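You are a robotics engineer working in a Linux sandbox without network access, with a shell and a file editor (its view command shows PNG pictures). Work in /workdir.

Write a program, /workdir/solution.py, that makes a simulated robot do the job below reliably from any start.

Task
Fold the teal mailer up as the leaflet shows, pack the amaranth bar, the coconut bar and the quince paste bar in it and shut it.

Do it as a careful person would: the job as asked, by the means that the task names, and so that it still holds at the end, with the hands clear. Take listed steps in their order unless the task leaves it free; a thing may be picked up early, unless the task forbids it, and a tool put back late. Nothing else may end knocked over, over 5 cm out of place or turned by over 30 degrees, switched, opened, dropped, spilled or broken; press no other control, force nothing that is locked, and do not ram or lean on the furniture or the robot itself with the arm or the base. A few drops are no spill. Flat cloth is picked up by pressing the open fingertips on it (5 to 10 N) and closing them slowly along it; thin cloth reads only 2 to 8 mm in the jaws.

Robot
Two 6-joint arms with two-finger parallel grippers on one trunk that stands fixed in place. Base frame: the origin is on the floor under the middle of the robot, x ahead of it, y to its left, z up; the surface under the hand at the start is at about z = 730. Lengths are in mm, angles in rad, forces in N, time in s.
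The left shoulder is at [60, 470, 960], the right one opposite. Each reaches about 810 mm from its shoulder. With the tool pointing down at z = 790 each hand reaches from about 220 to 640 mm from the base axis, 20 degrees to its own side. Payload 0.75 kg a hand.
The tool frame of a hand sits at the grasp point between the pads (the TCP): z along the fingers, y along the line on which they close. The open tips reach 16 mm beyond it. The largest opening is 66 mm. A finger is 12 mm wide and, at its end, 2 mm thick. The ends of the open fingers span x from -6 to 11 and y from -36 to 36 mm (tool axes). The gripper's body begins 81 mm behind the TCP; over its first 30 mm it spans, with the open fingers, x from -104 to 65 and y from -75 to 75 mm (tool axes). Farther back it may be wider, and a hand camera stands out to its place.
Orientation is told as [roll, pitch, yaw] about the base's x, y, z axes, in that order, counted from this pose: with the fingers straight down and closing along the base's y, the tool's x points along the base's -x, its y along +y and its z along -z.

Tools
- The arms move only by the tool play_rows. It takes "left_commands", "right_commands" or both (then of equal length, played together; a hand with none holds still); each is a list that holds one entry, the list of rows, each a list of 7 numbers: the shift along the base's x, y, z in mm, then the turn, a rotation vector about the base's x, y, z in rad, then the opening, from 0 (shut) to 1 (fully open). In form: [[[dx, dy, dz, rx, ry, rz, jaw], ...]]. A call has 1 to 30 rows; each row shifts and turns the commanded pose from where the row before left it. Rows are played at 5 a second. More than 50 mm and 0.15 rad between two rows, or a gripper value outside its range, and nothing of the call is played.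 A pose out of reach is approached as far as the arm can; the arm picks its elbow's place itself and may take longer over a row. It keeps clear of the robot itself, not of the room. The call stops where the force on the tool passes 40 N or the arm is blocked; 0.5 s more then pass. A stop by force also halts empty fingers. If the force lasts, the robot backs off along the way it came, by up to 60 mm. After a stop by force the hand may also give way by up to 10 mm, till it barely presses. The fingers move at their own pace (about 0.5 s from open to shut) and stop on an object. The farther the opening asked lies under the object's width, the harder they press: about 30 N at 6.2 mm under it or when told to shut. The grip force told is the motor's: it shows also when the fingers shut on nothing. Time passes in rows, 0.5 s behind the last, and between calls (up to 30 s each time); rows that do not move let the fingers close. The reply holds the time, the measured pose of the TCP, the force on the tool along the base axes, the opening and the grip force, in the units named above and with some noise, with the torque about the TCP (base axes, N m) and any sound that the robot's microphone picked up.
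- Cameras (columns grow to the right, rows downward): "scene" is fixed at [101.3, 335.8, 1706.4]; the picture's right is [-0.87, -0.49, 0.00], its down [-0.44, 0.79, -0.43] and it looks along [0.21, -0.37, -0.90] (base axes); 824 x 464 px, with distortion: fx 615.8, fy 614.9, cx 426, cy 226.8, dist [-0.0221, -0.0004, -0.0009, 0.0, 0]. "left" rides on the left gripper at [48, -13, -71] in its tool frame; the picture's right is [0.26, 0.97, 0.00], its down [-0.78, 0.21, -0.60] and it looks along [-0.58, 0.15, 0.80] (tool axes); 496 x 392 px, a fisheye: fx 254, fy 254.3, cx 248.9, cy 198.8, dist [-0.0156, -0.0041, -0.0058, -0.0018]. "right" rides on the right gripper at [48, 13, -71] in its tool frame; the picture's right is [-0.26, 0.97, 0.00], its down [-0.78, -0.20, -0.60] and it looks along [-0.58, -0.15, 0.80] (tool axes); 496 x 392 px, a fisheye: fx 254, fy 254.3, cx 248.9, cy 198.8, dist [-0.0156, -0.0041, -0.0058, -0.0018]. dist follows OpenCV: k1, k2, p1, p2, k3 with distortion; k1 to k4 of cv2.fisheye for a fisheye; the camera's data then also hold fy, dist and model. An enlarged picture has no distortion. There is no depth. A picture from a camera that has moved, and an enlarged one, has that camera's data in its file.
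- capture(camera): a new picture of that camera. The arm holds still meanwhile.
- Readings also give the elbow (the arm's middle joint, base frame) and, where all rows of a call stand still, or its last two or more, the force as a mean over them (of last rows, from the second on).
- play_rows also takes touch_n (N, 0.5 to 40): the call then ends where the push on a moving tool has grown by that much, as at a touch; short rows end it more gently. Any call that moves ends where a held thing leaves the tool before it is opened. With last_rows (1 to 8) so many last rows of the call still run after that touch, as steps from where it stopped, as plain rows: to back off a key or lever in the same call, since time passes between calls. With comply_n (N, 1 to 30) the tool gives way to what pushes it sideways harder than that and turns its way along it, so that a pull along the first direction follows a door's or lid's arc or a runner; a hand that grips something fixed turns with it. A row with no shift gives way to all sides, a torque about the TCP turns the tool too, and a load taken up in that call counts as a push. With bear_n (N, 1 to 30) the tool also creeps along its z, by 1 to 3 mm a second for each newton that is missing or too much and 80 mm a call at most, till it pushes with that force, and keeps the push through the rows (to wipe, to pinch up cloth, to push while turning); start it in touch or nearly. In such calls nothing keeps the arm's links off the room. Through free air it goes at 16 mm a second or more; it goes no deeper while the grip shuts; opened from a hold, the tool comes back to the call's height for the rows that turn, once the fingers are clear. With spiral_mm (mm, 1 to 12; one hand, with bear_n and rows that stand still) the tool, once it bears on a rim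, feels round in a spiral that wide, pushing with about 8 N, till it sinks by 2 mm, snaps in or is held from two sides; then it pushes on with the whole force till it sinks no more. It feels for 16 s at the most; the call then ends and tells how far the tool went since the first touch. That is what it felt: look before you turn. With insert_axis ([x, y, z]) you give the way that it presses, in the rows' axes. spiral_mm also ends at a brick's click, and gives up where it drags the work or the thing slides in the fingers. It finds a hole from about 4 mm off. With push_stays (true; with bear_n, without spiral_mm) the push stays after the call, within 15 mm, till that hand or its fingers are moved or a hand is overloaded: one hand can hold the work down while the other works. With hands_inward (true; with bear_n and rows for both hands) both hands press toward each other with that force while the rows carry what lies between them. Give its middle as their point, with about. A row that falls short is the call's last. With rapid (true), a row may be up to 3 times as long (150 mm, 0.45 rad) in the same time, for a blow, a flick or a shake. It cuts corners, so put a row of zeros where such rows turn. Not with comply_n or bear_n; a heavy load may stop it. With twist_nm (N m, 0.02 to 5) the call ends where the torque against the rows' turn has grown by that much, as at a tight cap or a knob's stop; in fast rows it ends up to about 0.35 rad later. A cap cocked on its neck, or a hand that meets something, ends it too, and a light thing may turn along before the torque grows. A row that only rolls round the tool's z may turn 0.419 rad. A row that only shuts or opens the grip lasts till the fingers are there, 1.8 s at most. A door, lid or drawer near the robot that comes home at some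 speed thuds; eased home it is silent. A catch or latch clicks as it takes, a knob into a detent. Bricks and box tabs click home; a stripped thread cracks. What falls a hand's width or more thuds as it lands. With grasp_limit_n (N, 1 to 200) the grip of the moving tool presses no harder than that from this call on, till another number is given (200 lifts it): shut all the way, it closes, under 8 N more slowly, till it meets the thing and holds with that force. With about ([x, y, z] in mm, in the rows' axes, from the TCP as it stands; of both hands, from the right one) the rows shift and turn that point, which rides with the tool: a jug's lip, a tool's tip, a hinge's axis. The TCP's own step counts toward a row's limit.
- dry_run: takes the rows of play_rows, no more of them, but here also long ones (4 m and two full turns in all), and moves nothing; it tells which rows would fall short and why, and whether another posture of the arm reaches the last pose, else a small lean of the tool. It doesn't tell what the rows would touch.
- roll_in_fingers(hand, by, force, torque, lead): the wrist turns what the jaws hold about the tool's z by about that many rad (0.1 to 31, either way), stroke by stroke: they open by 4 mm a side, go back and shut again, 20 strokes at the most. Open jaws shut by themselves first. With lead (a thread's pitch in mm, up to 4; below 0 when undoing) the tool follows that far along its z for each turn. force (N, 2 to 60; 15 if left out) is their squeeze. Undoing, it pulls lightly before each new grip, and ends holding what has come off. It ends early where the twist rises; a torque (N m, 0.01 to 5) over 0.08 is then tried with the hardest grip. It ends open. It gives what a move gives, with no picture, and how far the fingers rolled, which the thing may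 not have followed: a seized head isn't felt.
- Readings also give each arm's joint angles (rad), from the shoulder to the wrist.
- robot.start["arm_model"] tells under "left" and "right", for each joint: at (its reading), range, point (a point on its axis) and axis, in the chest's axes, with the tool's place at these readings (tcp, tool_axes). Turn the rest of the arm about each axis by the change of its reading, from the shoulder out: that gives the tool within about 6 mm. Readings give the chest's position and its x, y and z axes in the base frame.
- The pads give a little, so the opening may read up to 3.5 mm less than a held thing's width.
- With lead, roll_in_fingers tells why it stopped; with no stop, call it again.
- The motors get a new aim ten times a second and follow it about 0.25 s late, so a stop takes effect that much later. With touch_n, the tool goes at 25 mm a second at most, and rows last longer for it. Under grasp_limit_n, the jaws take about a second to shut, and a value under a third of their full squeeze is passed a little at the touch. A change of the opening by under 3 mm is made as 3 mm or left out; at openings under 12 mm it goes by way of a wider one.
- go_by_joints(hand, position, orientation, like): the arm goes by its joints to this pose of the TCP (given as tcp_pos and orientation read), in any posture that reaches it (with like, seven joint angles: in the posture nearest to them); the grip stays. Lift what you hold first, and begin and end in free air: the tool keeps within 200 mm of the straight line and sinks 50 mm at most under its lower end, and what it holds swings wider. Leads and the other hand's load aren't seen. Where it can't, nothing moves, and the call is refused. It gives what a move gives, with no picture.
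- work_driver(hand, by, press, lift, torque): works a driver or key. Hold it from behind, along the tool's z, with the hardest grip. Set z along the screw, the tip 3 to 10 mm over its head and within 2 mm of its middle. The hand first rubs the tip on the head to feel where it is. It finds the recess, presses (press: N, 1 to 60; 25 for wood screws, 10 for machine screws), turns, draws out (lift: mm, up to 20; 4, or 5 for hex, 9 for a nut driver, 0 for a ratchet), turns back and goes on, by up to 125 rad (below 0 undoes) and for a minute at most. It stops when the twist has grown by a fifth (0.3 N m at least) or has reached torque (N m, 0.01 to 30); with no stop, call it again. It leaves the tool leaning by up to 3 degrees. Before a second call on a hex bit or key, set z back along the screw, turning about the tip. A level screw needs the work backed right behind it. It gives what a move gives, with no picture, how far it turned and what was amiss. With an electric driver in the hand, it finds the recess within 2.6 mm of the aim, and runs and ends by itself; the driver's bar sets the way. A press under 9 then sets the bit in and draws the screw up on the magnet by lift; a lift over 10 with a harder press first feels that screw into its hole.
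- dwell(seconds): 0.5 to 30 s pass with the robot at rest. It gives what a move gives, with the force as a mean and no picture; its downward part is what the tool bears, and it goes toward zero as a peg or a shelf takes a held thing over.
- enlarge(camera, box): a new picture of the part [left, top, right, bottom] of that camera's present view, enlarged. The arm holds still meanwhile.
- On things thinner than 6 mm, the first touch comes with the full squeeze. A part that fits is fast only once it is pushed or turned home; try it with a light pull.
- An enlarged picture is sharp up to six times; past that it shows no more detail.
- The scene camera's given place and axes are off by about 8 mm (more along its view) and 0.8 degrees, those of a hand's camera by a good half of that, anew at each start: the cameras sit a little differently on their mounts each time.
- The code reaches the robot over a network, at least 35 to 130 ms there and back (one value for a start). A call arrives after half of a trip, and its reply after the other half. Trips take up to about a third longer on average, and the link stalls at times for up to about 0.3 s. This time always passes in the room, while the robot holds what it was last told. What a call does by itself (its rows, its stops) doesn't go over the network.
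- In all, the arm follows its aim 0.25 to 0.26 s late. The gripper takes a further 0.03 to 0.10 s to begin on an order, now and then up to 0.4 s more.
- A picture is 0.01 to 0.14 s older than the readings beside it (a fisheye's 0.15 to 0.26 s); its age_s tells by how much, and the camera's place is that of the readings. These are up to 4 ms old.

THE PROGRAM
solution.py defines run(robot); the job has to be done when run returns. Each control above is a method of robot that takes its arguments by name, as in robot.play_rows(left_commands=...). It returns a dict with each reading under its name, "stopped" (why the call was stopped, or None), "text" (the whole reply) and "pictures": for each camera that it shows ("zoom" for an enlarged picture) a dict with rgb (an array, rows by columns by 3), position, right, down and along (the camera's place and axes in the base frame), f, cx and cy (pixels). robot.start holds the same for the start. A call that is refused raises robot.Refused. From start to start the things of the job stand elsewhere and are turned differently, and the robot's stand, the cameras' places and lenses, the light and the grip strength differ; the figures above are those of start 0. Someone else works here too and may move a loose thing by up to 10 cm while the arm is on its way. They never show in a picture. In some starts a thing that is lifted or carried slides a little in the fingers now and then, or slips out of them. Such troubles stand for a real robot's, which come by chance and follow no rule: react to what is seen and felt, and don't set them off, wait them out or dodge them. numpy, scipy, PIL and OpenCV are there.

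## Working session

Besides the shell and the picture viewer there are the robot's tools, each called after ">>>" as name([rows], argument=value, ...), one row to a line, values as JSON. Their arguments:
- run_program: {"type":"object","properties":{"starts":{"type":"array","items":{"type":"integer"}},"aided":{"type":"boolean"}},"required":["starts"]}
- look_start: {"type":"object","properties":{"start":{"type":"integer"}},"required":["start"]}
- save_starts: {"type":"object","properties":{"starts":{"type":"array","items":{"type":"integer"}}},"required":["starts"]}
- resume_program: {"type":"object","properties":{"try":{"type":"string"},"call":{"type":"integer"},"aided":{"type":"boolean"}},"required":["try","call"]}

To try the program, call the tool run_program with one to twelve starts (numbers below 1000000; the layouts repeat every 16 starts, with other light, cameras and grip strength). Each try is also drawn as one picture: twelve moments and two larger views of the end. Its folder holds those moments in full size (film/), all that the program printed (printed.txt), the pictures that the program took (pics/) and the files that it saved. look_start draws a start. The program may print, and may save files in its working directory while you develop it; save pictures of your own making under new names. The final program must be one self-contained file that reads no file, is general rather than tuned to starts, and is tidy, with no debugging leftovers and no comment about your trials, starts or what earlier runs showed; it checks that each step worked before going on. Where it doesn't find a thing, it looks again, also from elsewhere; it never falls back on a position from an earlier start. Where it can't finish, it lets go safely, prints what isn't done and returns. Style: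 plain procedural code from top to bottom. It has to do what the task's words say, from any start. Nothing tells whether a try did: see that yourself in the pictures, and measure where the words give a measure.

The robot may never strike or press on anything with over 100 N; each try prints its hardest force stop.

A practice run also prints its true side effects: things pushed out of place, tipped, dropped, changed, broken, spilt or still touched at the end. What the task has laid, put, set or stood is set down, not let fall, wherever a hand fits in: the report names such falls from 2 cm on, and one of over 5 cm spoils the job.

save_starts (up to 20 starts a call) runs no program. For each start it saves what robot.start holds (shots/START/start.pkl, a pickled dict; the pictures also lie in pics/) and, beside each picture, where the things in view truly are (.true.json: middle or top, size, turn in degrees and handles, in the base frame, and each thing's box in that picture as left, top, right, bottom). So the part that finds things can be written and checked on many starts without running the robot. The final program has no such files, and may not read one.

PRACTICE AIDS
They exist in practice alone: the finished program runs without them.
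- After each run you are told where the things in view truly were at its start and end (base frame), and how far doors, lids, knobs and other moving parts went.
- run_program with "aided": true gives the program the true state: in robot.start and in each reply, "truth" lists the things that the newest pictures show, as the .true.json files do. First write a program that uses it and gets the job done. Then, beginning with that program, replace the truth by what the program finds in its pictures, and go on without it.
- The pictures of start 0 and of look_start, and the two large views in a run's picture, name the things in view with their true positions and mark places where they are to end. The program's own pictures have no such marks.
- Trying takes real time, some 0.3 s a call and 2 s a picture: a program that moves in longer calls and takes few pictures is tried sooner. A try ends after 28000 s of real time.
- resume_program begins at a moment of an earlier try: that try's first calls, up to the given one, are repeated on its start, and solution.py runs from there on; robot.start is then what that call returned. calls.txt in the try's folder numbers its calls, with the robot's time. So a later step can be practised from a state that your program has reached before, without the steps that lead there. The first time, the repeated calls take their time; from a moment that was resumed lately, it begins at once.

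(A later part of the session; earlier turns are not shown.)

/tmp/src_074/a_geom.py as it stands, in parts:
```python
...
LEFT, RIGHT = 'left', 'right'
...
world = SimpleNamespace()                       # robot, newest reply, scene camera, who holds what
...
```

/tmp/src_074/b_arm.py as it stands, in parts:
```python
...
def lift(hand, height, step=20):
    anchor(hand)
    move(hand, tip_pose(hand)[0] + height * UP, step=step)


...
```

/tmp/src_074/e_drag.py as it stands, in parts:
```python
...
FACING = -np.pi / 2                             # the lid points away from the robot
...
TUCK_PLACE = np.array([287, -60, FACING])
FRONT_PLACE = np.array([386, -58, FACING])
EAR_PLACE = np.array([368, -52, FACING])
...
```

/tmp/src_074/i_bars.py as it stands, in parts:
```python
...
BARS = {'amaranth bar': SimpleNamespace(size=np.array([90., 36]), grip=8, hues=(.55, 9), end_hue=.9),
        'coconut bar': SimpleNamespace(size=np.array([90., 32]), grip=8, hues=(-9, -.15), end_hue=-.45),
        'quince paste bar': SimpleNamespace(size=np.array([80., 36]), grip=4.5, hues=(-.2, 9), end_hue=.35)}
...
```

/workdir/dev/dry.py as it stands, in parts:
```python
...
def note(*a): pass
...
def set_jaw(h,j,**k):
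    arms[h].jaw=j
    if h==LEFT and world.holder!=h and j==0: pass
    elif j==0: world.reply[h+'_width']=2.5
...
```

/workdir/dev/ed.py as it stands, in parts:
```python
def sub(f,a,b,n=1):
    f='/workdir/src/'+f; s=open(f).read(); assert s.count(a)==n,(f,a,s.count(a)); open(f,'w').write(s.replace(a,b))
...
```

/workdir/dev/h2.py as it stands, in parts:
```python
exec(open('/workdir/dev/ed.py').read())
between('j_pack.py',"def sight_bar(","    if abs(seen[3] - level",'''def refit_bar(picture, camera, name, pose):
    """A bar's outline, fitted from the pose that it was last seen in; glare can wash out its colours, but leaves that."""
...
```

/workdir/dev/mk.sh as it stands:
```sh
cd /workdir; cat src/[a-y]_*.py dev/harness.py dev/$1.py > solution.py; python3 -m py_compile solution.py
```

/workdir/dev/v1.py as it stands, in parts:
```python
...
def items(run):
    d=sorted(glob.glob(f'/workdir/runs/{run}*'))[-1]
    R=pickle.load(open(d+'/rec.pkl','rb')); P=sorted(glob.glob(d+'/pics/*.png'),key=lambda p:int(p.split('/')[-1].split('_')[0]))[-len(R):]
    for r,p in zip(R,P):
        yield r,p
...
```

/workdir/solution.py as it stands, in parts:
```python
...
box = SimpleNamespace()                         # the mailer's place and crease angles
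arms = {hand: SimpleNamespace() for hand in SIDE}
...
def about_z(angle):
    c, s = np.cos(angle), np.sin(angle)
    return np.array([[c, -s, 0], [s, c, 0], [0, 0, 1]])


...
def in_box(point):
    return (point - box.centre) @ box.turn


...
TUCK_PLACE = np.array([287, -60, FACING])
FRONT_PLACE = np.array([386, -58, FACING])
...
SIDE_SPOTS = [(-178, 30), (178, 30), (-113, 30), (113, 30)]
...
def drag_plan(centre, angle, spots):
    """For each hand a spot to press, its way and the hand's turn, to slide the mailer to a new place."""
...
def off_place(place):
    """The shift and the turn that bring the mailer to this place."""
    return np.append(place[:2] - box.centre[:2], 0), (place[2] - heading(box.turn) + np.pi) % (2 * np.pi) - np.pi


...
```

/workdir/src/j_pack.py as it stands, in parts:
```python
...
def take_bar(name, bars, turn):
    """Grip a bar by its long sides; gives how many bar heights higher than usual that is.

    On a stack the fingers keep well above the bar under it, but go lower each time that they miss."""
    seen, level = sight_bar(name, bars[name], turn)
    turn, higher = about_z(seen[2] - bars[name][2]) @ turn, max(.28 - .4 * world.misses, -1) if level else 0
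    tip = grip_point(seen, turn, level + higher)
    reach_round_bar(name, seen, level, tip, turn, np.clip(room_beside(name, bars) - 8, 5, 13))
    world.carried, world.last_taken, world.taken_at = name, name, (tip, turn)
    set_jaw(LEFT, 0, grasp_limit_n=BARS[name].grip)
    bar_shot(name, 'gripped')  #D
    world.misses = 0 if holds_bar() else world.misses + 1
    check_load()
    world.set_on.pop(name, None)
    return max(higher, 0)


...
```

```bash
cd /workdir; cat src/g_sides.py src/h_lid.py src/k_main.py
```

```text
# ---------------------------------------------------------------- holding the mailer by its front wall

def stand_by(hand):
    travel(hand, at(*own(hand, 200, -35, 160)), tool(hand, 30, 0, 135))


def let_go_front():
    if world.holder:
        hand, world.holder = world.holder, None
        move(hand, push=np.zeros(3))
        set_jaw(hand, .4)
        draw_back(hand, 110)
        stand_by(hand)


def grip_front(hand):
    """Take the front wall between the fingers, near this hand's end of it."""
    turn, spot = tool(hand, 37, 0, 180, (2, -90)), own(hand, 31, -97.5)
    travel(hand, at(*own(hand, 120, -70, 150)), turn, .5)
    travel(hand, on_panel('front', spot) - 50 * turn[:, 2], turn)
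    look(hand)
    place_tip(hand, on_panel('front', spot), tries=1)
    world.holder = hand
    set_jaw(hand, 0, grasp_limit_n=30)
    if not 1 < world.reply[hand + '_width'] < 5:
        raise Amiss('the fingers have missed the front wall')
    box.centre = box.centre + (on_panel('front', spot) - on_panel('front', spot, {'front': 87})) * [1, 1, 0]
    box.angles['front'] = 87


def hold_front(hand, place):
    """Hold the mailer down by its front wall, and first slide it to this place unless it lies there."""
    if world.holder != hand:
        let_go_front()
        grip_front(hand)
    if not lies_at(place, 12, 4):
        shift, angle = off_place(place)
        grip, turn = tip_pose(hand, arms[hand].joints)[0] - box.centre, about_z(angle)
        move(hand, push=np.zeros(3))
        move(hand, box.centre + shift + turn @ grip, turn=turn @ arms[hand].turn, step=8)
        box.centre, box.turn = box.centre + shift, turn @ box.turn
    if not arms[hand].push.any():
        move(hand, push=-12 * UP)


# ---------------------------------------------------------------- the ears

def fold_ear(hand, end):
    """Push an ear round with the shut fingers, far enough for it to stay square."""
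    name, top = f'{hand} {end} ear', 155
    hold_front(OTHER[hand], EAR_PLACE)
    turn = tool(hand, 45, -27, -54) if end == 'back' else tool(hand, 43, -10, -50)

    def place(angle, gap=0):
        height = 51.5 + np.interp(angle, [30, 110], [12, 34])
        return touching(name, own(hand, 118, height if end == 'back' else -height), {name: angle}, turn, gap)

    travel(hand, place(0, 8) - 70 * turn[:, 2], turn, 0)
    look(hand)
    place_tip(hand, place(0, 8), tries=1)
    move(hand, *map(place, np.linspace(0, top, 8)), step=9)
    shot(hand, 'bent')  #D
    wait(15)
    move(hand, *[place(angle, 3) for angle in (130, 105, 80)], step=12)
    draw_back(hand, 70)
    box.angles[name] = 90
    if end == 'back':
        measure(hand, 'back', 60, 95, 3)
    if measure(hand, name, 0, 90, 6) < 65:
        raise Amiss(f'the {name} does not stay folded')


def straighten_back(hand):
    """Bring the back wall upright again by a push on the lid."""
    hold_front(OTHER[hand], EAR_PLACE)
    turn = tool(hand, 48, 0, 0, (4, 90))

    def against(angle, gap=0):
        return touching('lid', own(hand, 38, 195), {'back': angle}, turn, gap)

    travel(hand, at(*own(hand, 170, 70, 190)), turn, 0)
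    travel(hand, against(60, 6) - 45 * turn[:, 2], turn)
    place_tip(hand, against(60, 6), tries=1)
    move(hand, *map(against, (70, 80, 91)), step=9)
    move(hand, against(78, 3), step=12)
    draw_back(hand, 60)
    box.angles['back'] = 85
    measure(hand, 'back', 60, 100, 3)
    travel(hand, at(*own(hand, 190, 30, 190)), turn)


# ---------------------------------------------------------------- the side walls

# The stages of drawing an inner wall home: the grip, the pull outward and downward, and how long it lasts.
PINCHES = [(14, 0, 22, 1), (14, 8, 27, 1), (20, 10, 27, 1), (20, 10, 27, 20)]


def rolled(hand, outer, roll):
    return {hand + ' outer': outer, hand + ' top': .35 * roll, hand + ' inner': .65 * roll}


def latched(hand):
    return {hand + ' outer': 90, hand + ' top': 81, hand + ' inner': 98}


def raise_side(hand):
    """Prise the side's free edge off the table, get behind it and crease the side wall."""
    hold_front(OTHER[hand], SIDE_PLACES[hand])
    inner, edge = hand + ' inner', own(hand, 205.6, -27, -HALF_CARD)
    for force in (11, 13, 15, 15, None):
        travel(hand, at(*own(hand, 205, -27, 70)), tool(hand, 10, 0, 90), .6)
        measure(hand, inner, 0, 40)
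        if in_box(on_panel(inner, edge))[2] > 7:
            break
        if not force:
            raise Amiss(f'the {hand} side does not lift off the table')
        prise(hand, [hand + ' top', inner], inner, edge, 56, force)
        box.angles[inner] = 12
    arms[hand].turn = tool(hand, 19, 0, 85, (3, -90))
    move(hand, beside(hand, inner, edge, 15, 14) + 25 * UP, beside(hand, inner, edge, 15, 14), step=14)
    poses = [(0, 12), (11, 23), (22, 32), (34, 32), (45, 32), (60, 32), (75, 34), (90, 35), (90, 43)]
    swing(hand, inner, edge, [rolled(hand, *pose) for pose in poses], 15, 1.5, 12)
    shot(hand, 'up')  #D
    wait(3)
    swing(hand, inner, edge - 3 * UP, [rolled(hand, *pose) for pose in ((88, 35), (70, 33), (45, 30))], 12, 0, 16)
    lift(hand, 40)
    box.angles.update(rolled(hand, 50, 30))
    look(hand, [rolled(hand, outer, roll) for outer in range(0, 71, 5) for roll in (5, 20, 35)])
    if box.angles[hand + ' outer'] < 25:
        raise Amiss(f'the {hand} side has not come up')


def leading(hand, outer, roll, gap=0):
    """The pose in which the inner finger's end lies on the side's inner wall, folded so far."""
    turn = tool(hand, 20, 0, 90, (np.interp(outer, [50, 86], [2, 10]), -90))
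    end = touching(hand + ' inner', own(hand, 161, -18), rolled(hand, outer, roll), turn, gap, (SIDE[hand],))
    return end - SIDE[hand] * turn[:, 1] * 14, turn, 28 / OPENING


def astride_wall(hand, x, z, width, lean):
    """The pose with the inner finger's end at this place and the outer finger outside the side wall."""
    turn = tool(hand, lean, 0, 90, (10, -90))
    return at(*own(hand, x, -18, z)) - SIDE[hand] * turn[:, 1] * width / 2, turn, width / OPENING


def wall_stands(hand):
    """Look at a side from over it: whether its wall stands upright."""
    travel(hand, at(*own(hand, 115, -38, 135)), tool(hand, 20, 0, 90, (10, -90)), 28 / OPENING)
    rolls = (60, 90, 120) if hand in box.rolled_over else (20, 35)
    look(hand, [latched(hand)] + [rolled(hand, outer, roll) for outer in range(36, 61, 8) for roll in rolls])
    return box.angles[hand + ' outer'] > 80


def bear_down(hand, pose, push):
    """Move on astride the side wall, pushing with this force (outward, upward)."""
    play({hand: rows_to(hand, *astride_wall(hand, *pose), push=box.turn @ own(hand, push[0], 0, push[1]), step=4)},
         grasp_limit_n=14)
    shot(hand, 'plunge')  #D
    if tip_pose(hand)[0][2] > astride_wall(hand, *pose)[0][2] + 8:
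        raise Amiss(f'the {hand} inner wall does not give')


def lead_over(hand):
    """Stand an open side up with the inner finger and lead it round the wall's top, so close that the upper crease bends first."""
    tip, turn, jaw = leading(hand, 35, 25, 12)
    travel(hand, tip + box.turn @ own(hand, 22, 0, 60), turn, jaw)
    place_tip(hand, tip, tries=1)
    play({hand: [row for pose in ((50, 30), (70, 35), (86, 42)) for row in rows_to(hand, *leading(hand, *pose), step=9)]})
    shot(hand, 'landed')  #D
    for angle, radius, force in ((40, 15, 9), (68, 17, 8), (96, 22, 7)):
        cos, sin = np.cos(np.radians(angle)), np.sin(np.radians(angle))
        bear_down(hand, (83 - radius * sin, 59 + radius * cos, 34, 20), (-force * cos, -force * sin))
    bear_down(hand, (65, 45, 28, 14), (0, -8))


def prop_up(hand):
    """Stand a side that is already rolled over up with the outer finger."""
    turn, name = tool(hand, 23, 0, 90, (10, -90)), hand + ' outer'

    def under(outer, gap=0):
        point = on_panel(name, own(hand, np.interp(outer, [50, 90], [138, 131]), -18, -2.5), {name: outer})
        return point + box.turn @ own(hand, gap, 0) + SIDE[hand] * turn[:, 1] * 30

    first = min(box.angles[name], 50)
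    travel(hand, under(first, 9) - 70 * turn[:, 2], turn, 60 / OPENING)
    place_tip(hand, under(first, 9), tries=1)
    move(hand, *map(under, np.linspace(first, 92, 5)), step=6)
    shot(hand, 'propped')  #D
    bear_down(hand, (61, 57, 27, 20), (-2, -3))
    bear_down(hand, (65, 45, 23, 14), (-2, -6))


def roll_in(hand):
    """Roll a side's inner wall down over the ears and pinch the two walls together till the tab clicks into the floor."""
    clicks = world.clicks
    if hand in box.rolled_over:
        prop_up(hand)
    else:
        lead_over(hand)
        box.rolled_over.add(hand)
    for *pose, force in ((69, 38, 21, 6, 7), (63, 30, 26, 3, 4), (56, 13, 30, 0, 2)):
        bear_down(hand, pose, (0, -force))
    play({hand: rows_to(hand, at(*own(hand, 77, -22, 16)), jaw=.2, push=np.zeros(3), step=2) + rows_to(hand) * 2},
         grasp_limit_n=30)
    shot(hand, 'snapped')  #D
    move(hand, at(*own(hand, 80, -20, 18)), step=3)
    for grip, outward, down, seconds in PINCHES:
        if world.clicks == clicks:
            set_jaw(hand, 0, grasp_limit_n=grip)
            move(hand, push=box.turn @ own(hand, outward, 0, -down))
            wait(seconds)
            shot(hand, 'pinch', [hand + ' top'])  #D
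    move(hand, push=np.zeros(3))
    set_jaw(hand, .4)
    box.angles.update(latched(hand) if world.clicks > clicks else rolled(hand, 50, 110))
    anchor(hand)
    move(hand, at(*own(hand, 80, -32, 75)), at(*own(hand, 110, -40, 120)), step=14)


def roll_side(hand):
    """Roll a side in; if its wall stands but no click was heard, press it home from above."""
    hold_front(OTHER[hand], SIDE_PLACES[hand])
    clicks = world.clicks
    for tries_left in (2, 1, 0):
        if wall_stands(hand) and world.clicks == clicks:
            press_wall(hand, 40, 18)
            shot(hand, 'pressed', [hand + ' top'])  #D
            leave_wall(hand)
            wall_stands(hand)
        if box.angles[hand + ' outer'] > 80:
            break
        if not tries_left:
            raise Amiss(f'the {hand} wall has sprung open')
        roll_in(hand)
    box.angles.update({**latched(hand), hand + ' front ear': 90, hand + ' back ear': 90, 'front': 88, 'back': 88})
    box.locked.update(name for name in box.angles if name.startswith(hand))
    stand_by(hand)


def lean_lid():
    """Push the lid back a little by the tuck flap's edge: its wing overhangs the way of the side wall."""
    hold_front(RIGHT, SIDE_PLACES[LEFT])
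    turn = tool(LEFT, 25, 0, 30)

    def against(lid, gap=0):
        return on_panel('tuck', (-38, 265 + gap, 0), {'lid': lid}) + 14 * turn[:, 2]

    travel(LEFT, at(-150, -35, 160), turn, 0)
    first = measure(LEFT, 'lid', -20, 20, 2)
    if first > -1:
        place_tip(LEFT, against(first, 14), tries=1)
        move(LEFT, *map(against, np.linspace(first, -25, 4)), step=9)
        shot(LEFT, 'bent')  #D
        move(LEFT, against(0, 10), at(-150, -35, 160), step=14)
        box.angles['lid'] = -4
        if measure(LEFT, 'lid', -20, 20, 2) > 3:
            raise Amiss('the lid does not stay back')


def press_wall(hand, lean, force):
    """Press the open fingers, leant outward, on the top of this hand's side wall: edge-on, so that they can't catch in it."""
    turn = tool(hand, lean, 0, 180)
    tip = at(*own(hand, 80, 4, 60.5)) - toe(turn, 0)
    travel(hand, at(*own(hand, 175, -20, 130)), turn, .7)
    travel(hand, at(*own(hand, 120, 4, 105)), turn)
    look(hand)
    place_tip(hand, tip + 7 * UP)
    if touch_down(hand, tip, force) < tip[2] - 12:
        raise Amiss(f'the {hand} wall does not bear the fingers')


def leave_wall(hand):
    move(hand, push=np.zeros(3))
    move(hand, at(*own(hand, 92, 4, 80)), at(*own(hand, 150, -10, 125)), step=12)


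# ---------------------------------------------------------------- the lid

def fold_wing(hand):
    """Push a wing round with the shut fingers, which turn along with it."""
    hold_front(OTHER[hand], LID_PLACE)
    name = hand + ' wing'

    def pose(angle, give=0, gap=0):
        toward = np.interp(angle, [20, 130], [30, -16])
        turn = tool(hand, 64, toward, 88 + toward)
        return touching(name, own(hand, 110, 148), {name: angle, 'lid': box.angles['lid'] + give}, turn, gap), turn

    for _ in range(3):
        tip, turn = pose(0, 0, 10)
        travel(hand, at(*own(hand, 220, 40, 150)), turn, 0)
        travel(hand, tip - 40 * turn[:, 2], turn)
        measure(hand, 'lid', -18, 18, 3)
        place_tip(hand, *pose(0, 0, 10), tries=1)
        stops = ((0, 0), (20, 8), (45, 10), (70, 7), (90, 3), (115, -2), (140, -6), (158, -8))
        play({hand: [row for stop in stops for row in rows_to(hand, *pose(*stop), step=9)]})
        shot(hand, 'bent')  #D
        wait(15)
        move(hand, *[pose(angle, -4, 3)[0] for angle in (135, 110, 85)], step=12)
        draw_back(hand, 70)
        box.angles[name] = 95
        if measure(hand, name, 0, 100, 5) > 85:
            return stand_by(hand)
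    raise Amiss(f'the {name} does not stay folded')


def open_lid():
    """Bend the lid back by a wing's edge, so that a hand fits into the box."""
    hold_front(RIGHT, LID_PLACE)
    turn = tool(LEFT, 64, 0, 88)

    def against(lid, gap=0):
        return on_panel('left wing', own(LEFT, 131 + gap, 168), {'lid': lid}) + 20 * turn[:, 2]

    travel(LEFT, against(box.angles['lid'], 12) - 90 * turn[:, 2], turn, 0)
    first = measure(LEFT, 'lid', -50, 20, 3)
    place_tip(LEFT, against(first, 12), tries=1)
    move(LEFT, *map(against, np.linspace(first, -88, 9)), step=9)
    shot(LEFT, 'bent')  #D
    wait(5)
    move(LEFT, *[against(lid, 5) for lid in np.linspace(-88, -30, 4)], step=12)
    draw_back(LEFT, 90)
    box.angles['lid'] = -45
    if measure(LEFT, 'lid', -70, 20, 3) > -36:
        raise Amiss('the lid does not stay open')
    stand_by(LEFT)
    hold_front(RIGHT, PACK_PLACE)
    let_go_front()
    stand_aside(RIGHT)


def tip_lid():
    """Push the wide open lid forward till it stays leaning over the box."""
    turn, first = tool(RIGHT, 64, 15, -75), box.angles['lid'] - 10

    def against(lid, gap=0):
        return touching('lid', (40, 185, 0), {'lid': lid}, turn, gap)

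    travel(RIGHT, against(first, 8) - 110 * turn[:, 2], turn, 0)
    look(RIGHT)
    place_tip(RIGHT, against(first, 8), tries=1)
    move(RIGHT, *map(against, np.linspace(first, 74, 9)), step=10)
    shot(RIGHT, 'tipped')  #D
    move(RIGHT, *[against(lid, 4) for lid in (52, 30)], step=12)
    draw_back(RIGHT, 80)
    box.angles['lid'] = 29
    if measure(RIGHT, 'lid', -10, 45, 3) < 14:
        raise Amiss('the lid does not stay forward')


def astride_lid(lid, tuck, wider=0):
    """The pose with one finger's end on the lid and the other's on the tuck flap."""
    angles = {'lid': lid, 'tuck': tuck}
    back, front = (on_panel(name, (10, y, -HALF_CARD), angles) for name, y in (('lid', 176), ('tuck', 235)))
    span = (back - front) @ box.turn
    width, slope = np.linalg.norm(span) + wider, np.degrees(np.arctan2(span[2], span[1]))
    turn = tool(RIGHT, np.interp(lid, [30, 70], [28, 6]), 0, 0, (slope, -90))
    return back + turn[:, 1] * width / 2, turn, min(width / OPENING, 1)


def on_lid(lid):
    """The pose with one finger's end on the lid and the other well outside the front wall."""
    turn = tool(RIGHT, 6, 0, 0, (9, -90))
    return on_panel('lid', (10, 176, -HALF_CARD), {'lid': lid}) + turn[:, 1] * 29, turn, 58 / OPENING


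def closing_poses():
    """From just over the lid as it stands: bend the tuck flap in, lead it behind the front wall, press the lid down."""
    lid, tuck = box.angles['lid'], box.angles['tuck']
    if lid > 64:
        return [on_lid(angle) for angle in (lid - 6, 82, 90)]
    stops = [*np.linspace((lid, tuck), (46, 119), 4)[1:], (55, 119), (63, 119), (70, 116)]
    return [astride_lid(lid, tuck, 8), *[astride_lid(*stop) for stop in stops], *map(on_lid, (75, 83, 90))]


def shut_lid():
    """Lead the lid down between the open fingers and keep it down till its crease has eased."""
    if not lies_at(PACK_PLACE, 16, 6):
        hold_front(RIGHT, PACK_PLACE)
        let_go_front()
    press_wall(LEFT, 55, 14)
    shot(LEFT, 'holding', ['left top'])  #D
    if box.angles['lid'] < 14:
        tip_lid()
    tip, turn, jaw = closing_poses()[0]
    travel(RIGHT, at(130, 10, 200), turn, jaw)
    travel(RIGHT, tip - 15 * turn[:, 2] + 38 * UP, turn)
    measure(RIGHT, 'lid', 0, 90, 3)
    (first, *poses), ahead = closing_poses(), np.zeros(3)
    place_tip(RIGHT, *first, tries=1)
    box.angles.update(lid=42, tuck=76)          # as they spring back, should the lid not go down
    for tip, turn, jaw in poses:
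        move(RIGHT, tip + ahead, turn=turn, jaw=jaw, step=5)
        lag = tip - tip_pose(RIGHT)[0]
        shot(RIGHT, f'lid, lag {np.round(lag @ box.turn)}', ['lid', 'tuck'])  #D
        if lag[2] < -7:
            raise Amiss('something is in the way of the lid')
        ahead = np.clip(ahead + .6 * lag, -5, 5)
    move(RIGHT, push=-8 * UP)
    shot(RIGHT, 'down')  #D
    shot(LEFT, 'holding', ['left top'])  #D
    leave_wall(LEFT)
    shot(LEFT, 'left', ['left top'])  #D
    wait(30)
    move(RIGHT, push=np.zeros(3))
    lift(RIGHT, 28, 6)
    draw_back(RIGHT, 70)
    look(RIGHT, [{'lid': lid, 'tuck': 90 if lid > 64 else 76} for lid in range(30, 94, 3)])
    if box.angles['lid'] < 84:
        raise Amiss('the lid does not stay shut')
    stand_aside()


# ---------------------------------------------------------------- the job

STEPS = [('find the mailer', survey),
         ('make room on the table', clear_work_zone),
         ('crease the tuck flap', crease_tuck),
         ('lift the lid off the table', lift_back),
         ('raise the front', raise_front),
         ('raise the back', raise_back),
         ('fold the right back ear', fold_ear, RIGHT, 'back'),
         ('fold the right front ear', fold_ear, RIGHT, 'front'),
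         ('fold the left back ear', fold_ear, LEFT, 'back'),
         ('fold the left front ear', fold_ear, LEFT, 'front'),
         ('set the back upright', straighten_back, LEFT),
         ('raise the left side', raise_side, LEFT),
         ('roll the left side over', roll_side, LEFT),
         ('lean the lid clear of the right side', lean_lid),
         ('raise the right side', raise_side, RIGHT),
         ('roll the right side over', roll_side, RIGHT),
         ('fold the right wing', fold_wing, RIGHT),
         ('fold the left wing', fold_wing, LEFT),
         ('open the lid wide', open_lid),
         ('pack the first bar', pack_bar, 0),
         ('pack the second bar', pack_bar, 1),
         ('pack the third bar', pack_bar, 2),
         ('shut the lid', shut_lid)]


def clear_hands():
    """Let go of everything, a bar where it was taken, and bring both hands out of the way."""
    for hand in SIDE:
        resync(hand)
        arms[hand].turn = tip_pose(hand)[1]
    if world.carried and holds_bar():
        tip, turn = world.taken_at
        move(LEFT, np.array([*tip_pose(LEFT)[0][:2], table_height() + CARRY_HEIGHT]))
        move(LEFT, np.array([*tip[:2], table_height() + CARRY_HEIGHT]), turn=turn, step=16)
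        set_down(tip)
    elif world.carried:
        let_go_bar()
    for hand in sorted(SIDE, key=lambda hand: hand == world.holder):
        if 1 < world.reply[hand + '_width'] < 36:
            set_jaw(hand, (world.reply[hand + '_width'] + 22) / OPENING)
        if tip_pose(hand)[0][2] < table_height() + 150:
            draw_back(hand, 100)
        if np.linalg.norm(in_box(tip_pose(hand)[0])[:2]) < 200 and box.angles.get('back', 0) > 45:
            stand_by(hand)
    world.holder = None
    stand_aside()


def attempt(goal, step, *details):
    """Do a step; if something is amiss, clear the hands, find the mailer anew and try again."""
    for again in range(5):
        try:
            if again:
                clear_hands()
                find_again(130, 30, doubts())
            step(*details)
            return True
        except (Amiss, world.robot.Refused) as trouble:
            print(f'{goal}: {trouble}')
            amiss(goal, trouble)  #D
    return False


def run(robot):
    begin(robot)
    for done, step in enumerate(STEPS):
        if not attempt(*step):
            attempt('let go', clear_hands)
            print('Not done:', '; '.join(goal for goal, *_ in STEPS[done:]))
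            return
```

```bash
cd /workdir; rm -rf /tmp/src_080; cp -r src /tmp/src_080
python3 - <<'E'
exec(open('/workdir/dev/ed.py').read())
sub('e_drag.py',"FRONT_PLACE = np.array([386, -58, FACING])","FRONT_PLACE = np.array([394, -58, FACING])",1)
sub('j_pack.py',"""    set_jaw(LEFT, 0, grasp_limit_n=BARS[name].grip)
""","""    set_jaw(LEFT, 0, grasp_limit_n=BARS[name].grip)
    if world.reply['left_width'] > BARS[name].size[1] + 2:      # a finger that drags on the table stalls
        note('STALLED', world.reply['left_width'])  #D
        lift(LEFT, 3)
        set_jaw(LEFT, 0)
""",1)
E
cat dev/dry.py; cat dev/g1.py; cat dev/harness.py
```

```text
# offline walk through solution.py: reach, joint ranges and clearances (panels as in box.angles)
import os,sys,io,re
_d='/tmp/dry_start'+os.environ.get('S','15'); os.makedirs(_d,exist_ok=True); os.chdir(_d)
exec(open('/workdir/solution.py').read())
_s=open('/workdir/dev/pl.py').read(); _g={'np':np,'SIDE':SIDE}
exec(_s[_s.index('def boxes'):_s.index('def _pp')],_g); exec(_s[_s.index('def hand_pts'):_s.index('def tcp')],_g)
_s=open('/workdir/dev/pl2.py').read(); _g.update(PANELS=PANELS,inside=inside,panel_frames=panel_frames); exec(_s[_s.index('def _pp():'):_s.index('def T(')],_g)
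ROWS=[]; _row=row_to
def row_to(hand,joints,jaw,push):
    ROWS.append((hand,joints,jaw)); return _row(hand,joints,jaw,push)
def read_joints(h): return arms[h].joints
def read_pose(h): return forward(h,arms[h].joints)
def learn_leads(h): pass
def resync(h): pass
def play(rows,**o):
    P,L=_g['cloud'](box.angles); P=P@box.turn.T+box.centre
    for h in rows:
        R=[r for r in ROWS if r[0]==h]; b=f=(99,''); hh=fl=pl=99
        for _,q,jaw in R:
            tip,T=tip_pose(h,q); p=tip-T@TIP; Q=(P-p)@T; d=_g['body_d'](h,Q)-1.5; i,j=np.unravel_index(d.argmin(),d.shape)
            b=min(b,(round(d.min()),_g['BN'][j]+'/'+_g['NAMES'][L[i]])); d=np.minimum(_g['fing_d'](Q,jaw*66,1),_g['fing_d'](Q,jaw*66,-1))-1.5
            f=min(f,(round(d.min()),_g['NAMES'][L[d.argmin()]])); H=_g['hand_pts'](h,jaw*66)@T.T+p; fl=min(fl,round(H[:-48,2].min()-730)); pl=min(pl,round(np.maximum(H[:,0]-182,H[:,2]-836).min()))
            o2=OTHER[h]; t2,T2=tip_pose(o2,arms[o2].joints); Q=(H-(t2-T2@TIP))@T2; w=arms[o2].jaw*66
            hh=min(hh,round(min(_g['body_d'](o2,Q).min(),_g['fing_d'](Q,w,1).min(),_g['fing_d'](Q,w,-1).min())))
        if not R: continue
        q=np.array([r[1] for r in R]); S=traceback.extract_stack(); who=f'L{S[1].lineno} '+'>'.join(fr.name for fr in S[2:-1] if fr.name not in('travel_both','<listcomp>'))
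        OUT.setdefault((CUR,h,who),[]).append((b,f,hh,fl,pl,q[:,4].min(),q[:,1].max(),np.abs(q[:,[3,5]]).max()))
    ROWS.clear(); return True
def look(h,choices=()):
    if choices and "tuck" in choices[0] and "lid" in choices[0]: box.angles.update(lid=90,tuck=90)
def look_into_box(): travel(LEFT, at(-30, -22, 105), tool(LEFT, 18, 0, 0), 1)
def bar_in(*a): return None,0
def seek_bars(n): return {},[]
def saw_bar(*a): pass
def hand_camera(h): pass
_prise=prise
def prise(hand,creases,*a):
    _prise(hand,creases,*a); box.angles[creases[-1]]=13
def wait(s): pass
def note(*a): pass
def sb(*a): pass
def bar_shot(*a): pass
def checkpoint(n): pass
def shot(h,tag,keys=None):
    if tag=='pinch': world.clicks+=1
    if tag=='plunge': box.angles.update({h+' outer':90,h+' top':90,h+' inner':70})
def set_jaw(h,j,**k):
    arms[h].jaw=j
    if h==LEFT and world.holder!=h and j==0: pass
    elif j==0: world.reply[h+'_width']=2.5
def slide_to(p,spots): box.centre=np.array([*p,731.5]); box.turn=about_z(FACING)
def survey(): pass
def holds_bar(): return True
def clear_work_zone(): pass
BARPOSE={'amaranth bar':np.array([480,130,1.5]),'coconut bar':np.array([440,200,0.]),'quince paste bar':np.array([610,130,2.4])}
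def find_bars():
    travel(LEFT, np.array([440, 220, 990.]), leaning(0, 0, 90), 1); return {k:v for k,v in BARPOSE.items() if k not in world.packed},None
def sight_bar(name,pose,turn): travel(LEFT, grip_point(pose, turn, level_of(name)) - 90 * turn[:, 2], turn, 1); return pose,0
def hand_view(h): return None,None
def fit_bar(*a): return None,1
def bar_colour(*a): pass
def stamp(): pass
def command_outright(h,q): arms[h].joints=arms[h].aim=q; arms[h].command=forward(h,q); anchor(h)
def places_out_of_view(h): return []
class Fake: start={'clock':0,'text':'','stopped':None,'left_width':9,'right_width':9,'left_gripper_force':4,'pictures':{'scene':dict(right=[1,0,0],down=[0,1,0],along=[0,0,1],position=[0,0,0])}}; Refused=Exception; capture=lambda *a,**k:0
P0={k:globals()[k] for k in ('TUCK_PLACE','FRONT_PLACE','LID_PLACE','PACK_PLACE')}
OUT={}; _print=builtins.print
def lies_at(p,near,sq): return np.linalg.norm(p[:2]+OFF[:2]-box.centre[:2])<1
def off_place(p): return np.append(p[:2]+OFF[:2]-box.centre[:2],0),p[2]+np.radians(OFF[2])-heading(box.turn)
def slide_to(p,spots): box.centre=np.array([*p[:2]+OFF[:2],731.5]); box.turn=about_z(p[2]+np.radians(OFF[2]))
for OFF in map(np.array,[(0,0,0)]+([] if '-1' in sys.argv else [(10,-8,4),(10,8,-4),(-10,8,4),(-10,-8,-4)])):
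    begin(Fake())
    for i,(goal,step,*a) in list(enumerate(STEPS))[2:]:
        CUR=(i,goal); ROWS.clear()
        try: step(*a)
        except Amiss as e:
            _print('!!',i,goal,OFF,e,[f.name+':'+str(f.lineno) for f in traceback.extract_tb(e.__traceback__)][1:3]); break
only=[int(x) for x in sys.argv[1:] if x.isdigit()]
for (cur,h,who),v in sorted(OUT.items(),key=lambda kv:kv[0][0]):
    b,f=min(x[0] for x in v),min(x[1] for x in v); hh,fl,pl,q5=(min(x[k] for x in v) for k in (2,3,4,5)); q2,q46=(max(x[k] for x in v) for k in (6,7))
    bad=b[0]<8 or hh<12 or pl<8 or fl<20 or q5<.25 or q46>2.75 or (f[0]<5 and any(w in who for w in('travel','lift','stand','draw')))
    if cur[0] in only or (bad and not only): _print(cur[0],h[0],who,'body',b,'fing',f,'hand',hh,'low',fl,'plat',pl,'q2 %.2f q5 %.2f q46 %.1f'%(q2,q5,q46))
MAXAMISS = 5
def body(robot):
    begin(robot)
    steps()

# ---- dev harness
import builtins, pickle, traceback, copy
np.set_printoptions(precision=1, suppress=True, linewidth=220)
_log = open('log.txt', 'w'); TRUTH = {}; REC = []; LEADLOG = []
def note(*a): builtins.print(*a, file=_log, flush=True)
SHORT = {'back wall': 'back', 'front wall': 'front', 'lid': 'lid', 'tuck flap': 'tuck'}
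for _h in SIDE:
    for _c, _d in (('outer wall', 'outer'), ('wall top', 'top'), ('inner wall', 'inner'), ('front ear', 'front ear'), ('back ear', 'back ear'), ('lid wing', 'wing')): SHORT[_h + ' ' + _c] = _h + ' ' + _d
def true_angles(): return {SHORT[k[12:]]: t['now'] for k, t in TRUTH.items() if 'now' in t and k[12:] in SHORT}
class Spy:
    def __init__(s, r, n=0):
        s.r, s.n, s.start, s.Refused = r, n, r.start, r.Refused; s.keep(r.start)
    def keep(s, r):
        for t in r.get('truth') or []: TRUTH[t['name']] = t
    def __getattr__(s, k):
        def f(**kw):
            s.n += 1; r = getattr(s.r, k)(**kw); s.keep(r)
            if k in ('capture', 'enlarge'):
                cam = kw['camera']
                try: pose = world.scene_camera if cam == 'scene' else hand_camera(cam)
                except Exception: pose = None
                REC.append(dict(n=s.n, kind=k, cam=cam, pose=pose, box=copy.deepcopy(vars(box)), truth=copy.deepcopy(TRUTH), fresh=[t['name'] for t in r.get('truth') or []], tips={h: tip_pose(h) for h in SIDE}, jaws={h: arms[h].jaw for h in SIDE}))
            else:
                for l in r['text'].split('\n'):
                    if not l.startswith(('left', 'right', 'chest', 'clock', 'stops so')) and l.strip(): note('  TEXT', s.n, l[:200])
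            return r
        return f
def short(a): return ' '.join(f"{''.join(w[0] for w in k.split()[:-1]).upper()}{k.split()[-1]}={v:.0f}" for k, v in a.items() if abs(v) > 1.5)
def brief(a): return ' '.join(f"{''.join(w[0] for w in k.split()[:-1]).upper()}{k.split()[-1]}={v:.0f}" for k, v in a.items())
def where():
    m = TRUTH.get('teal mailer'); return f"({m['centre'][0]:.0f},{m['centre'][1]:.0f},{m['yaw']:.0f},t{m['tilt']})" if m else ''
def changed(keys=()):
    a, told = true_angles(), vars(world).setdefault('told', {}); c = {k: v for k, v in a.items() if abs(v - told.get(k, 0)) > 1.5 or k in keys}; told.update(c); return brief(c)
def stamp(): return f'[{world.robot.n} t={world.reply["clock"]:.0f}]'
def tell(tag=''): note(stamp(), tag, f'est ({box.centre[0]:.0f},{box.centre[1]:.0f},{np.degrees(heading(box.turn)):.0f})', where(), changed())
def looked(hand, fitting, share, moved, angles):
    a = true_angles(); note(stamp(), ' look', hand[0], fitting, round(share, 2), np.round(moved).astype(int), where(), changed(), '| err', brief({k: angles.get(k, 0) - v for k, v in a.items() if abs(angles.get(k, 0) - v) > 5}))
SHOTS = True
def shot(hand, tag, keys=()):
    if SHOTS: time.sleep(.2); world.robot.capture(camera=hand)
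    note(stamp(), ' ', tag, changed(keys), where(), 'tip', np.round(in_box(tip_pose(hand)[0])).astype(int), 'miss', np.round((tip_pose(hand)[0] - tip_pose(hand, arms[hand].joints)[0]) @ box.turn).astype(int), 'F', np.round(np.array(world.reply[hand + '_ft_force']) @ box.turn).astype(int), 'w', world.reply[hand + '_width'])
def bar_true(name):
    t = TRUTH.get(name); return f"true {[round(v) for v in t['centre']]} {t['yaw']:.0f} t{t['tilt']}" if t else ''
def saw_bar(name, seen, mark): note(stamp(), ' saw', name[:3], *([np.round(seen[[0, 1, 3]]), round(np.degrees(seen[2]))] if mark else []), round(mark, 2), bar_true(name))
def bar_shot(name, tag):
    if SHOTS: time.sleep(.2); world.robot.capture(camera=LEFT)
    note(stamp(), ' ', name[:3], tag, bar_true(name), 'tip', np.round(tip_pose(LEFT)[0]), 'w', world.reply['left_width'], 'g', world.reply['left_gripper_force'], where(), changed())
class Halt(Exception): pass
MAXAMISS = 99
def amiss(goal, trouble):
    note(stamp(), 'AMISS', goal, '|', str(trouble)[:150], '| at', [f.name for f in traceback.extract_tb(trouble.__traceback__)][1:4]); world.amisses = vars(world).get('amisses', 0) + 1
    if world.amisses > MAXAMISS: raise Halt()
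def checkpoint(name):
    w = {k: v for k, v in vars(world).items() if k not in ('robot', 'reply', 'amisses')}
    pickle.dump(dict(world=w, box=vars(box), arms={h: vars(a) for h, a in arms.items()}, n=world.robot.n, truth=TRUTH), open(name + '.pkl', 'wb')); note('CHECKPOINT', name, 'after call', world.robot.n, 'clock', world.reply['clock'])
def resume(robot, path):
    d = pickle.load(open('/workdir/runs/' + path + '.pkl', 'rb')); TRUTH.update(d['truth'])
    vars(world).update(d['world']); vars(box).update(d['box'])
    for h in arms: vars(arms[h]).update(d['arms'][h])
    world.robot, world.reply = robot, robot.start; robot.n = d['n']
def steps(first=0, last=99):
    for i, step in list(enumerate(STEPS))[first:last + 1]:
        note('STEP', i, step[0])
        if not attempt(*step): return note('FAILED', i)
        checkpoint(f's{i + 1}')
    note('END', stamp(), where(), short(true_angles()))
def run(robot):
    try: body(Spy(robot))
    except Halt: note('HALTED')
    except Exception: note(traceback.format_exc())
    finally: pickle.dump(REC, open('rec.pkl', 'wb'))
import os
START = int(os.getcwd().split('start')[-1].split('_')[0])
def cheat():
    m = TRUTH['teal mailer']; box.centre = np.array([*m['centre'][:2], box.centre[2]]); box.turn = about_z(np.radians(m['yaw'])); box.angles = {k: v for k, v in true_angles().items() if abs(v) > 1.5}
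```

```bash
cd /workdir; sh dev/mk.sh g1; S=17 python3 dev/dry.py 2>&1 | cut -c1-220 | tail -40; S=17 python3 dev/dry.py 4 | cut -c1-200
```

```text
6 r L1303 move body (7, 'rail/right wing') fing (-6, 'right back ear') hand 81 low 34 plat 61 q2 0.66 q5 0.30 q46 2.6
7 r L1302 place_tip>move body (42, 'rail/right inner') fing (6, 'right front ear') hand 99 low 36 plat 7 q2 0.51 q5 0.55 q46 2.4
8 l L1303 move body (7, 'rail/left wing') fing (-5, 'left back ear') hand 81 low 34 plat 61 q2 0.76 q5 0.10 q46 2.8
8 l L1306 move body (13, 'housing/left wing') fing (14, 'left wing') hand 87 low 56 plat 63 q2 0.70 q5 0.11 q46 2.7
8 l L1307 draw_back>move body (49, 'housing/left wing') fing (37, 'left back ear') hand 99 low 68 plat 65 q2 0.59 q5 0.20 q46 2.7
9 l L1302 place_tip>move body (42, 'rail/left inner') fing (6, 'left front ear') hand 99 low 36 plat 7 q2 0.59 q5 0.38 q46 2.5
11 l L1362 move body (65, 'rail/left wing') fing (7, 'left inner') hand 99 low 69 plat 5 q2 0.55 q5 0.30 q46 2.8
11 l L1364 swing body (19, 'cube/tuck') fing (-2, 'left inner') hand 47 low 69 plat 6 q2 0.70 q5 0.31 q46 2.8
12 l L1476 roll_in>lead_over>travel body (79, 'rail/tuck') fing (9, 'left inner') hand 99 low 99 plat 71 q2 0.36 q5 0.50 q46 2.8
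12 l L1476 roll_in>lead_over>place_tip>move body (30, 'rail/left inner') fing (39, 'left inner') hand 99 low 83 plat 14 q2 0.53 q5 0.36 q46 2.9
12 l L1476 roll_in>lead_over body (22, 'rail/tuck') fing (-9, 'left inner') hand 93 low 88 plat 16 q2 0.57 q5 0.38 q46 2.9
12 l L1479 stand_by>travel body (87, 'rail/tuck') fing (50, 'tuck') hand 99 low 99 plat 75 q2 0.37 q5 0.61 q46 2.8
14 r L1362 move body (72, 'rail/right wing') fing (7, 'right inner') hand 99 low 69 plat 7 q2 0.53 q5 0.29 q46 2.9
14 r L1364 swing body (12, 'cube/tuck') fing (-2, 'right inner') hand 47 low 69 plat 8 q2 0.64 q5 0.29 q46 2.9
15 r L1476 roll_in>lead_over>travel body (81, 'rail/tuck') fing (9, 'right inner') hand 99 low 99 plat 71 q2 0.33 q5 0.49 q46 2.9
15 r L1476 roll_in>lead_over>place_tip>move body (30, 'rail/right inner') fing (39, 'right inner') hand 99 low 83 plat 16 q2 0.51 q5 0.34 q46 3.0
15 r L1476 roll_in>lead_over body (32, 'rail/right inner') fing (-9, 'right inner') hand 93 low 88 plat 17 q2 0.53 q5 0.36 q46 2.9
16 r L1538  body (4, 'cube/right wing') fing (-5, 'right wing') hand 99 low 68 plat 53 q2 1.05 q5 0.56 q46 2.7
17 r L1523 hold_front>grip_front>place_tip>move body (2, 'rail/right wing') fing (8, 'right top') hand 99 low 65 plat 43 q2 0.65 q5 0.31 q46 1.7
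17 r L1523 hold_front>move body (2, 'rail/right wing') fing (-1, 'front') hand 99 low 65 plat 45 q2 0.65 q5 0.31 q46 1.7
17 l L1538  body (4, 'cube/left wing') fing (-4, 'left wing') hand 99 low 68 plat 54 q2 0.96 q5 0.70 q46 2.5
18 l L1564 draw_back>move body (73, 'cube/lid') fing (-2, 'left wing') hand 99 low 99 plat 83 q2 0.53 q5 0.87 q46 2.5
22 r L1648 lift>move body (21, 'rail/lid') fing (-9, 'lid') hand 78 low 99 plat 53 q2 0.63 q5 0.79 q46 0.6
22 r L1649 draw_back>move body (60, 'rail/tuck') fing (-6, 'tuck') hand 98 low 99 plat 70 q2 0.56 q5 0.89 q46 0.6
4 l L1194 hold>travel body (74, 'rail/tuck') fing (71, 'back') hand 99 low 99 plat 99 q2 0.91 q5 0.92 q46 1.6
4 l L1194 hold>place_tip>move body (38, 'housing/left wing') fing (6, 'floor') hand 99 low 53 plat 99 q2 1.10 q5 0.83 q46 1.6
4 l L1194 hold>touch_down body (33, 'housing/left wing') fing (1, 'floor') hand 99 low 47 plat 99 q2 1.13 q5 0.83 q46 1.7
4 l L1195 move body (33, 'housing/left wing') fing (1, 'floor') hand 99 low 47 plat 99 q2 1.13 q5 0.83 q46 1.7
4 r L1201 crease_flap>travel body (99, '') fing (47, 'front') hand 34 low 99 plat 27 q2 0.65 q5 0.67 q46 0.4
4 r L1201 crease_flap>prise>prise>toe_to_edge>place_tip>move body (85, 'cube/front') fing (8, 'front') hand 43 low 83 plat 13 q2 0.72 q5 0.57 q46 0.4
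4 r L1201 crease_flap>prise>prise>toe_to_edge>touch_down body (78, 'cube/front') fing (6, 'front') hand 43 low 75 plat 13 q2 0.74 q5 0.55 q46 0.4
4 r L1201 crease_flap>prise>prise>toe_to_edge body (76, 'cube/front') fing (-2, 'front') hand 39 low 75 plat 13 q2 0.75 q5 0.55 q46 0.4
4 r L1201 crease_flap>prise>prise body (80, 'cube/front') fing (1, 'front') hand 34 low 79 plat 21 q2 0.74 q5 0.57 q46 0.5
4 r L1201 crease_flap>prise>prise>move body (99, '') fing (36, 'front') hand 36 low 99 plat 24 q2 0.68 q5 0.64 q46 0.5
4 r L1201 crease_flap>survey_edge>place_tip>move body (99, '') fing (31, 'front') hand 57 low 99 plat 20 q2 0.62 q5 0.55 q46 0.5
4 r L1201 crease_flap>toe_to_edge>place_tip>move body (77, 'cube/right front ear') fing (7, 'front') hand 66 low 83 plat 13 q2 0.58 q5 0.44 q46 0.5
4 r L1201 crease_flap>toe_to_edge>touch_down body (70, 'cube/right front ear') fing (8, 'front') hand 65 low 75 plat 13 q2 0.60 q5 0.42 q46 0.4
4 r L1201 crease_flap>toe_to_edge body (68, 'cube/right front ear') fing (2, 'front') hand 59 low 75 plat 13 q2 0.61 q5 0.42 q46 0.5
4 r L1201 crease_flap>swing body (69, 'cube/right front ear') fing (-3, 'front') hand 27 low 77 plat 22 q2 0.63 q5 0.43 q46 0.6
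4 r L1201 crease_flap>lift>move body (99, '') fing (51, 'front') hand 49 low 99 plat 47 q2 0.50 q5 0.54 q46 0.5
4 l L1202 lift>move body (41, 'housing/left wing') fing (18, 'floor') hand 41 low 65 plat 99 q2 1.09 q5 0.86 q46 1.8
```

```bash
cd /workdir; mkdir -p /tmp/x_start1; cat > /tmp/chk.py <<'E'
import os; os.chdir('/tmp/x_start1')
exec(open('/workdir/solution.py').read())
for h,a in arms.items(): a.errors=np.zeros(12); a.offset=np.zeros(3)
world.bar_points=np.zeros((0,3))
for d in [(0,0,0),(10,8,4),(-10,-8,-4),(10,-8,-4)]:
    box.centre=np.array([*TUCK_PLACE[:2]+d[:2],731.5]); box.turn=about_z(FACING+np.radians(d[2]))
    shift,angle=off_place(FRONT_PLACE)
    p=drag_plan(box.centre+1.06*shift,angle,SIDE_SPOTS)
    print(d,None if p is None else {h:(np.round(in_box(w[0])),np.round(w[-1])) for h,(w,t) in p.items()})
E
python3 /tmp/chk.py
```

```text
(0, 0, 0) {'left': (array([-178.,   30.,    0.]), array([430., 120., 732.])), 'right': (array([178.,  30.,   0.]), array([ 430., -236.,  732.]))}
(10, 8, 4) {'left': (array([-178.,   30.,    0.]), array([430., 120., 732.])), 'right': (array([178.,  30.,   0.]), array([ 430., -236.,  732.]))}
(-10, -8, -4) {'left': (array([-178.,   30.,    0.]), array([431., 121., 732.])), 'right': (array([178.,  30.,   0.]), array([ 431., -235.,  732.]))}
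(10, -8, -4) {'left': (array([-178.,   30.,    0.]), array([430., 121., 732.])), 'right': (array([178.,  30.,   0.]), array([ 430., -235.,  732.]))}
```

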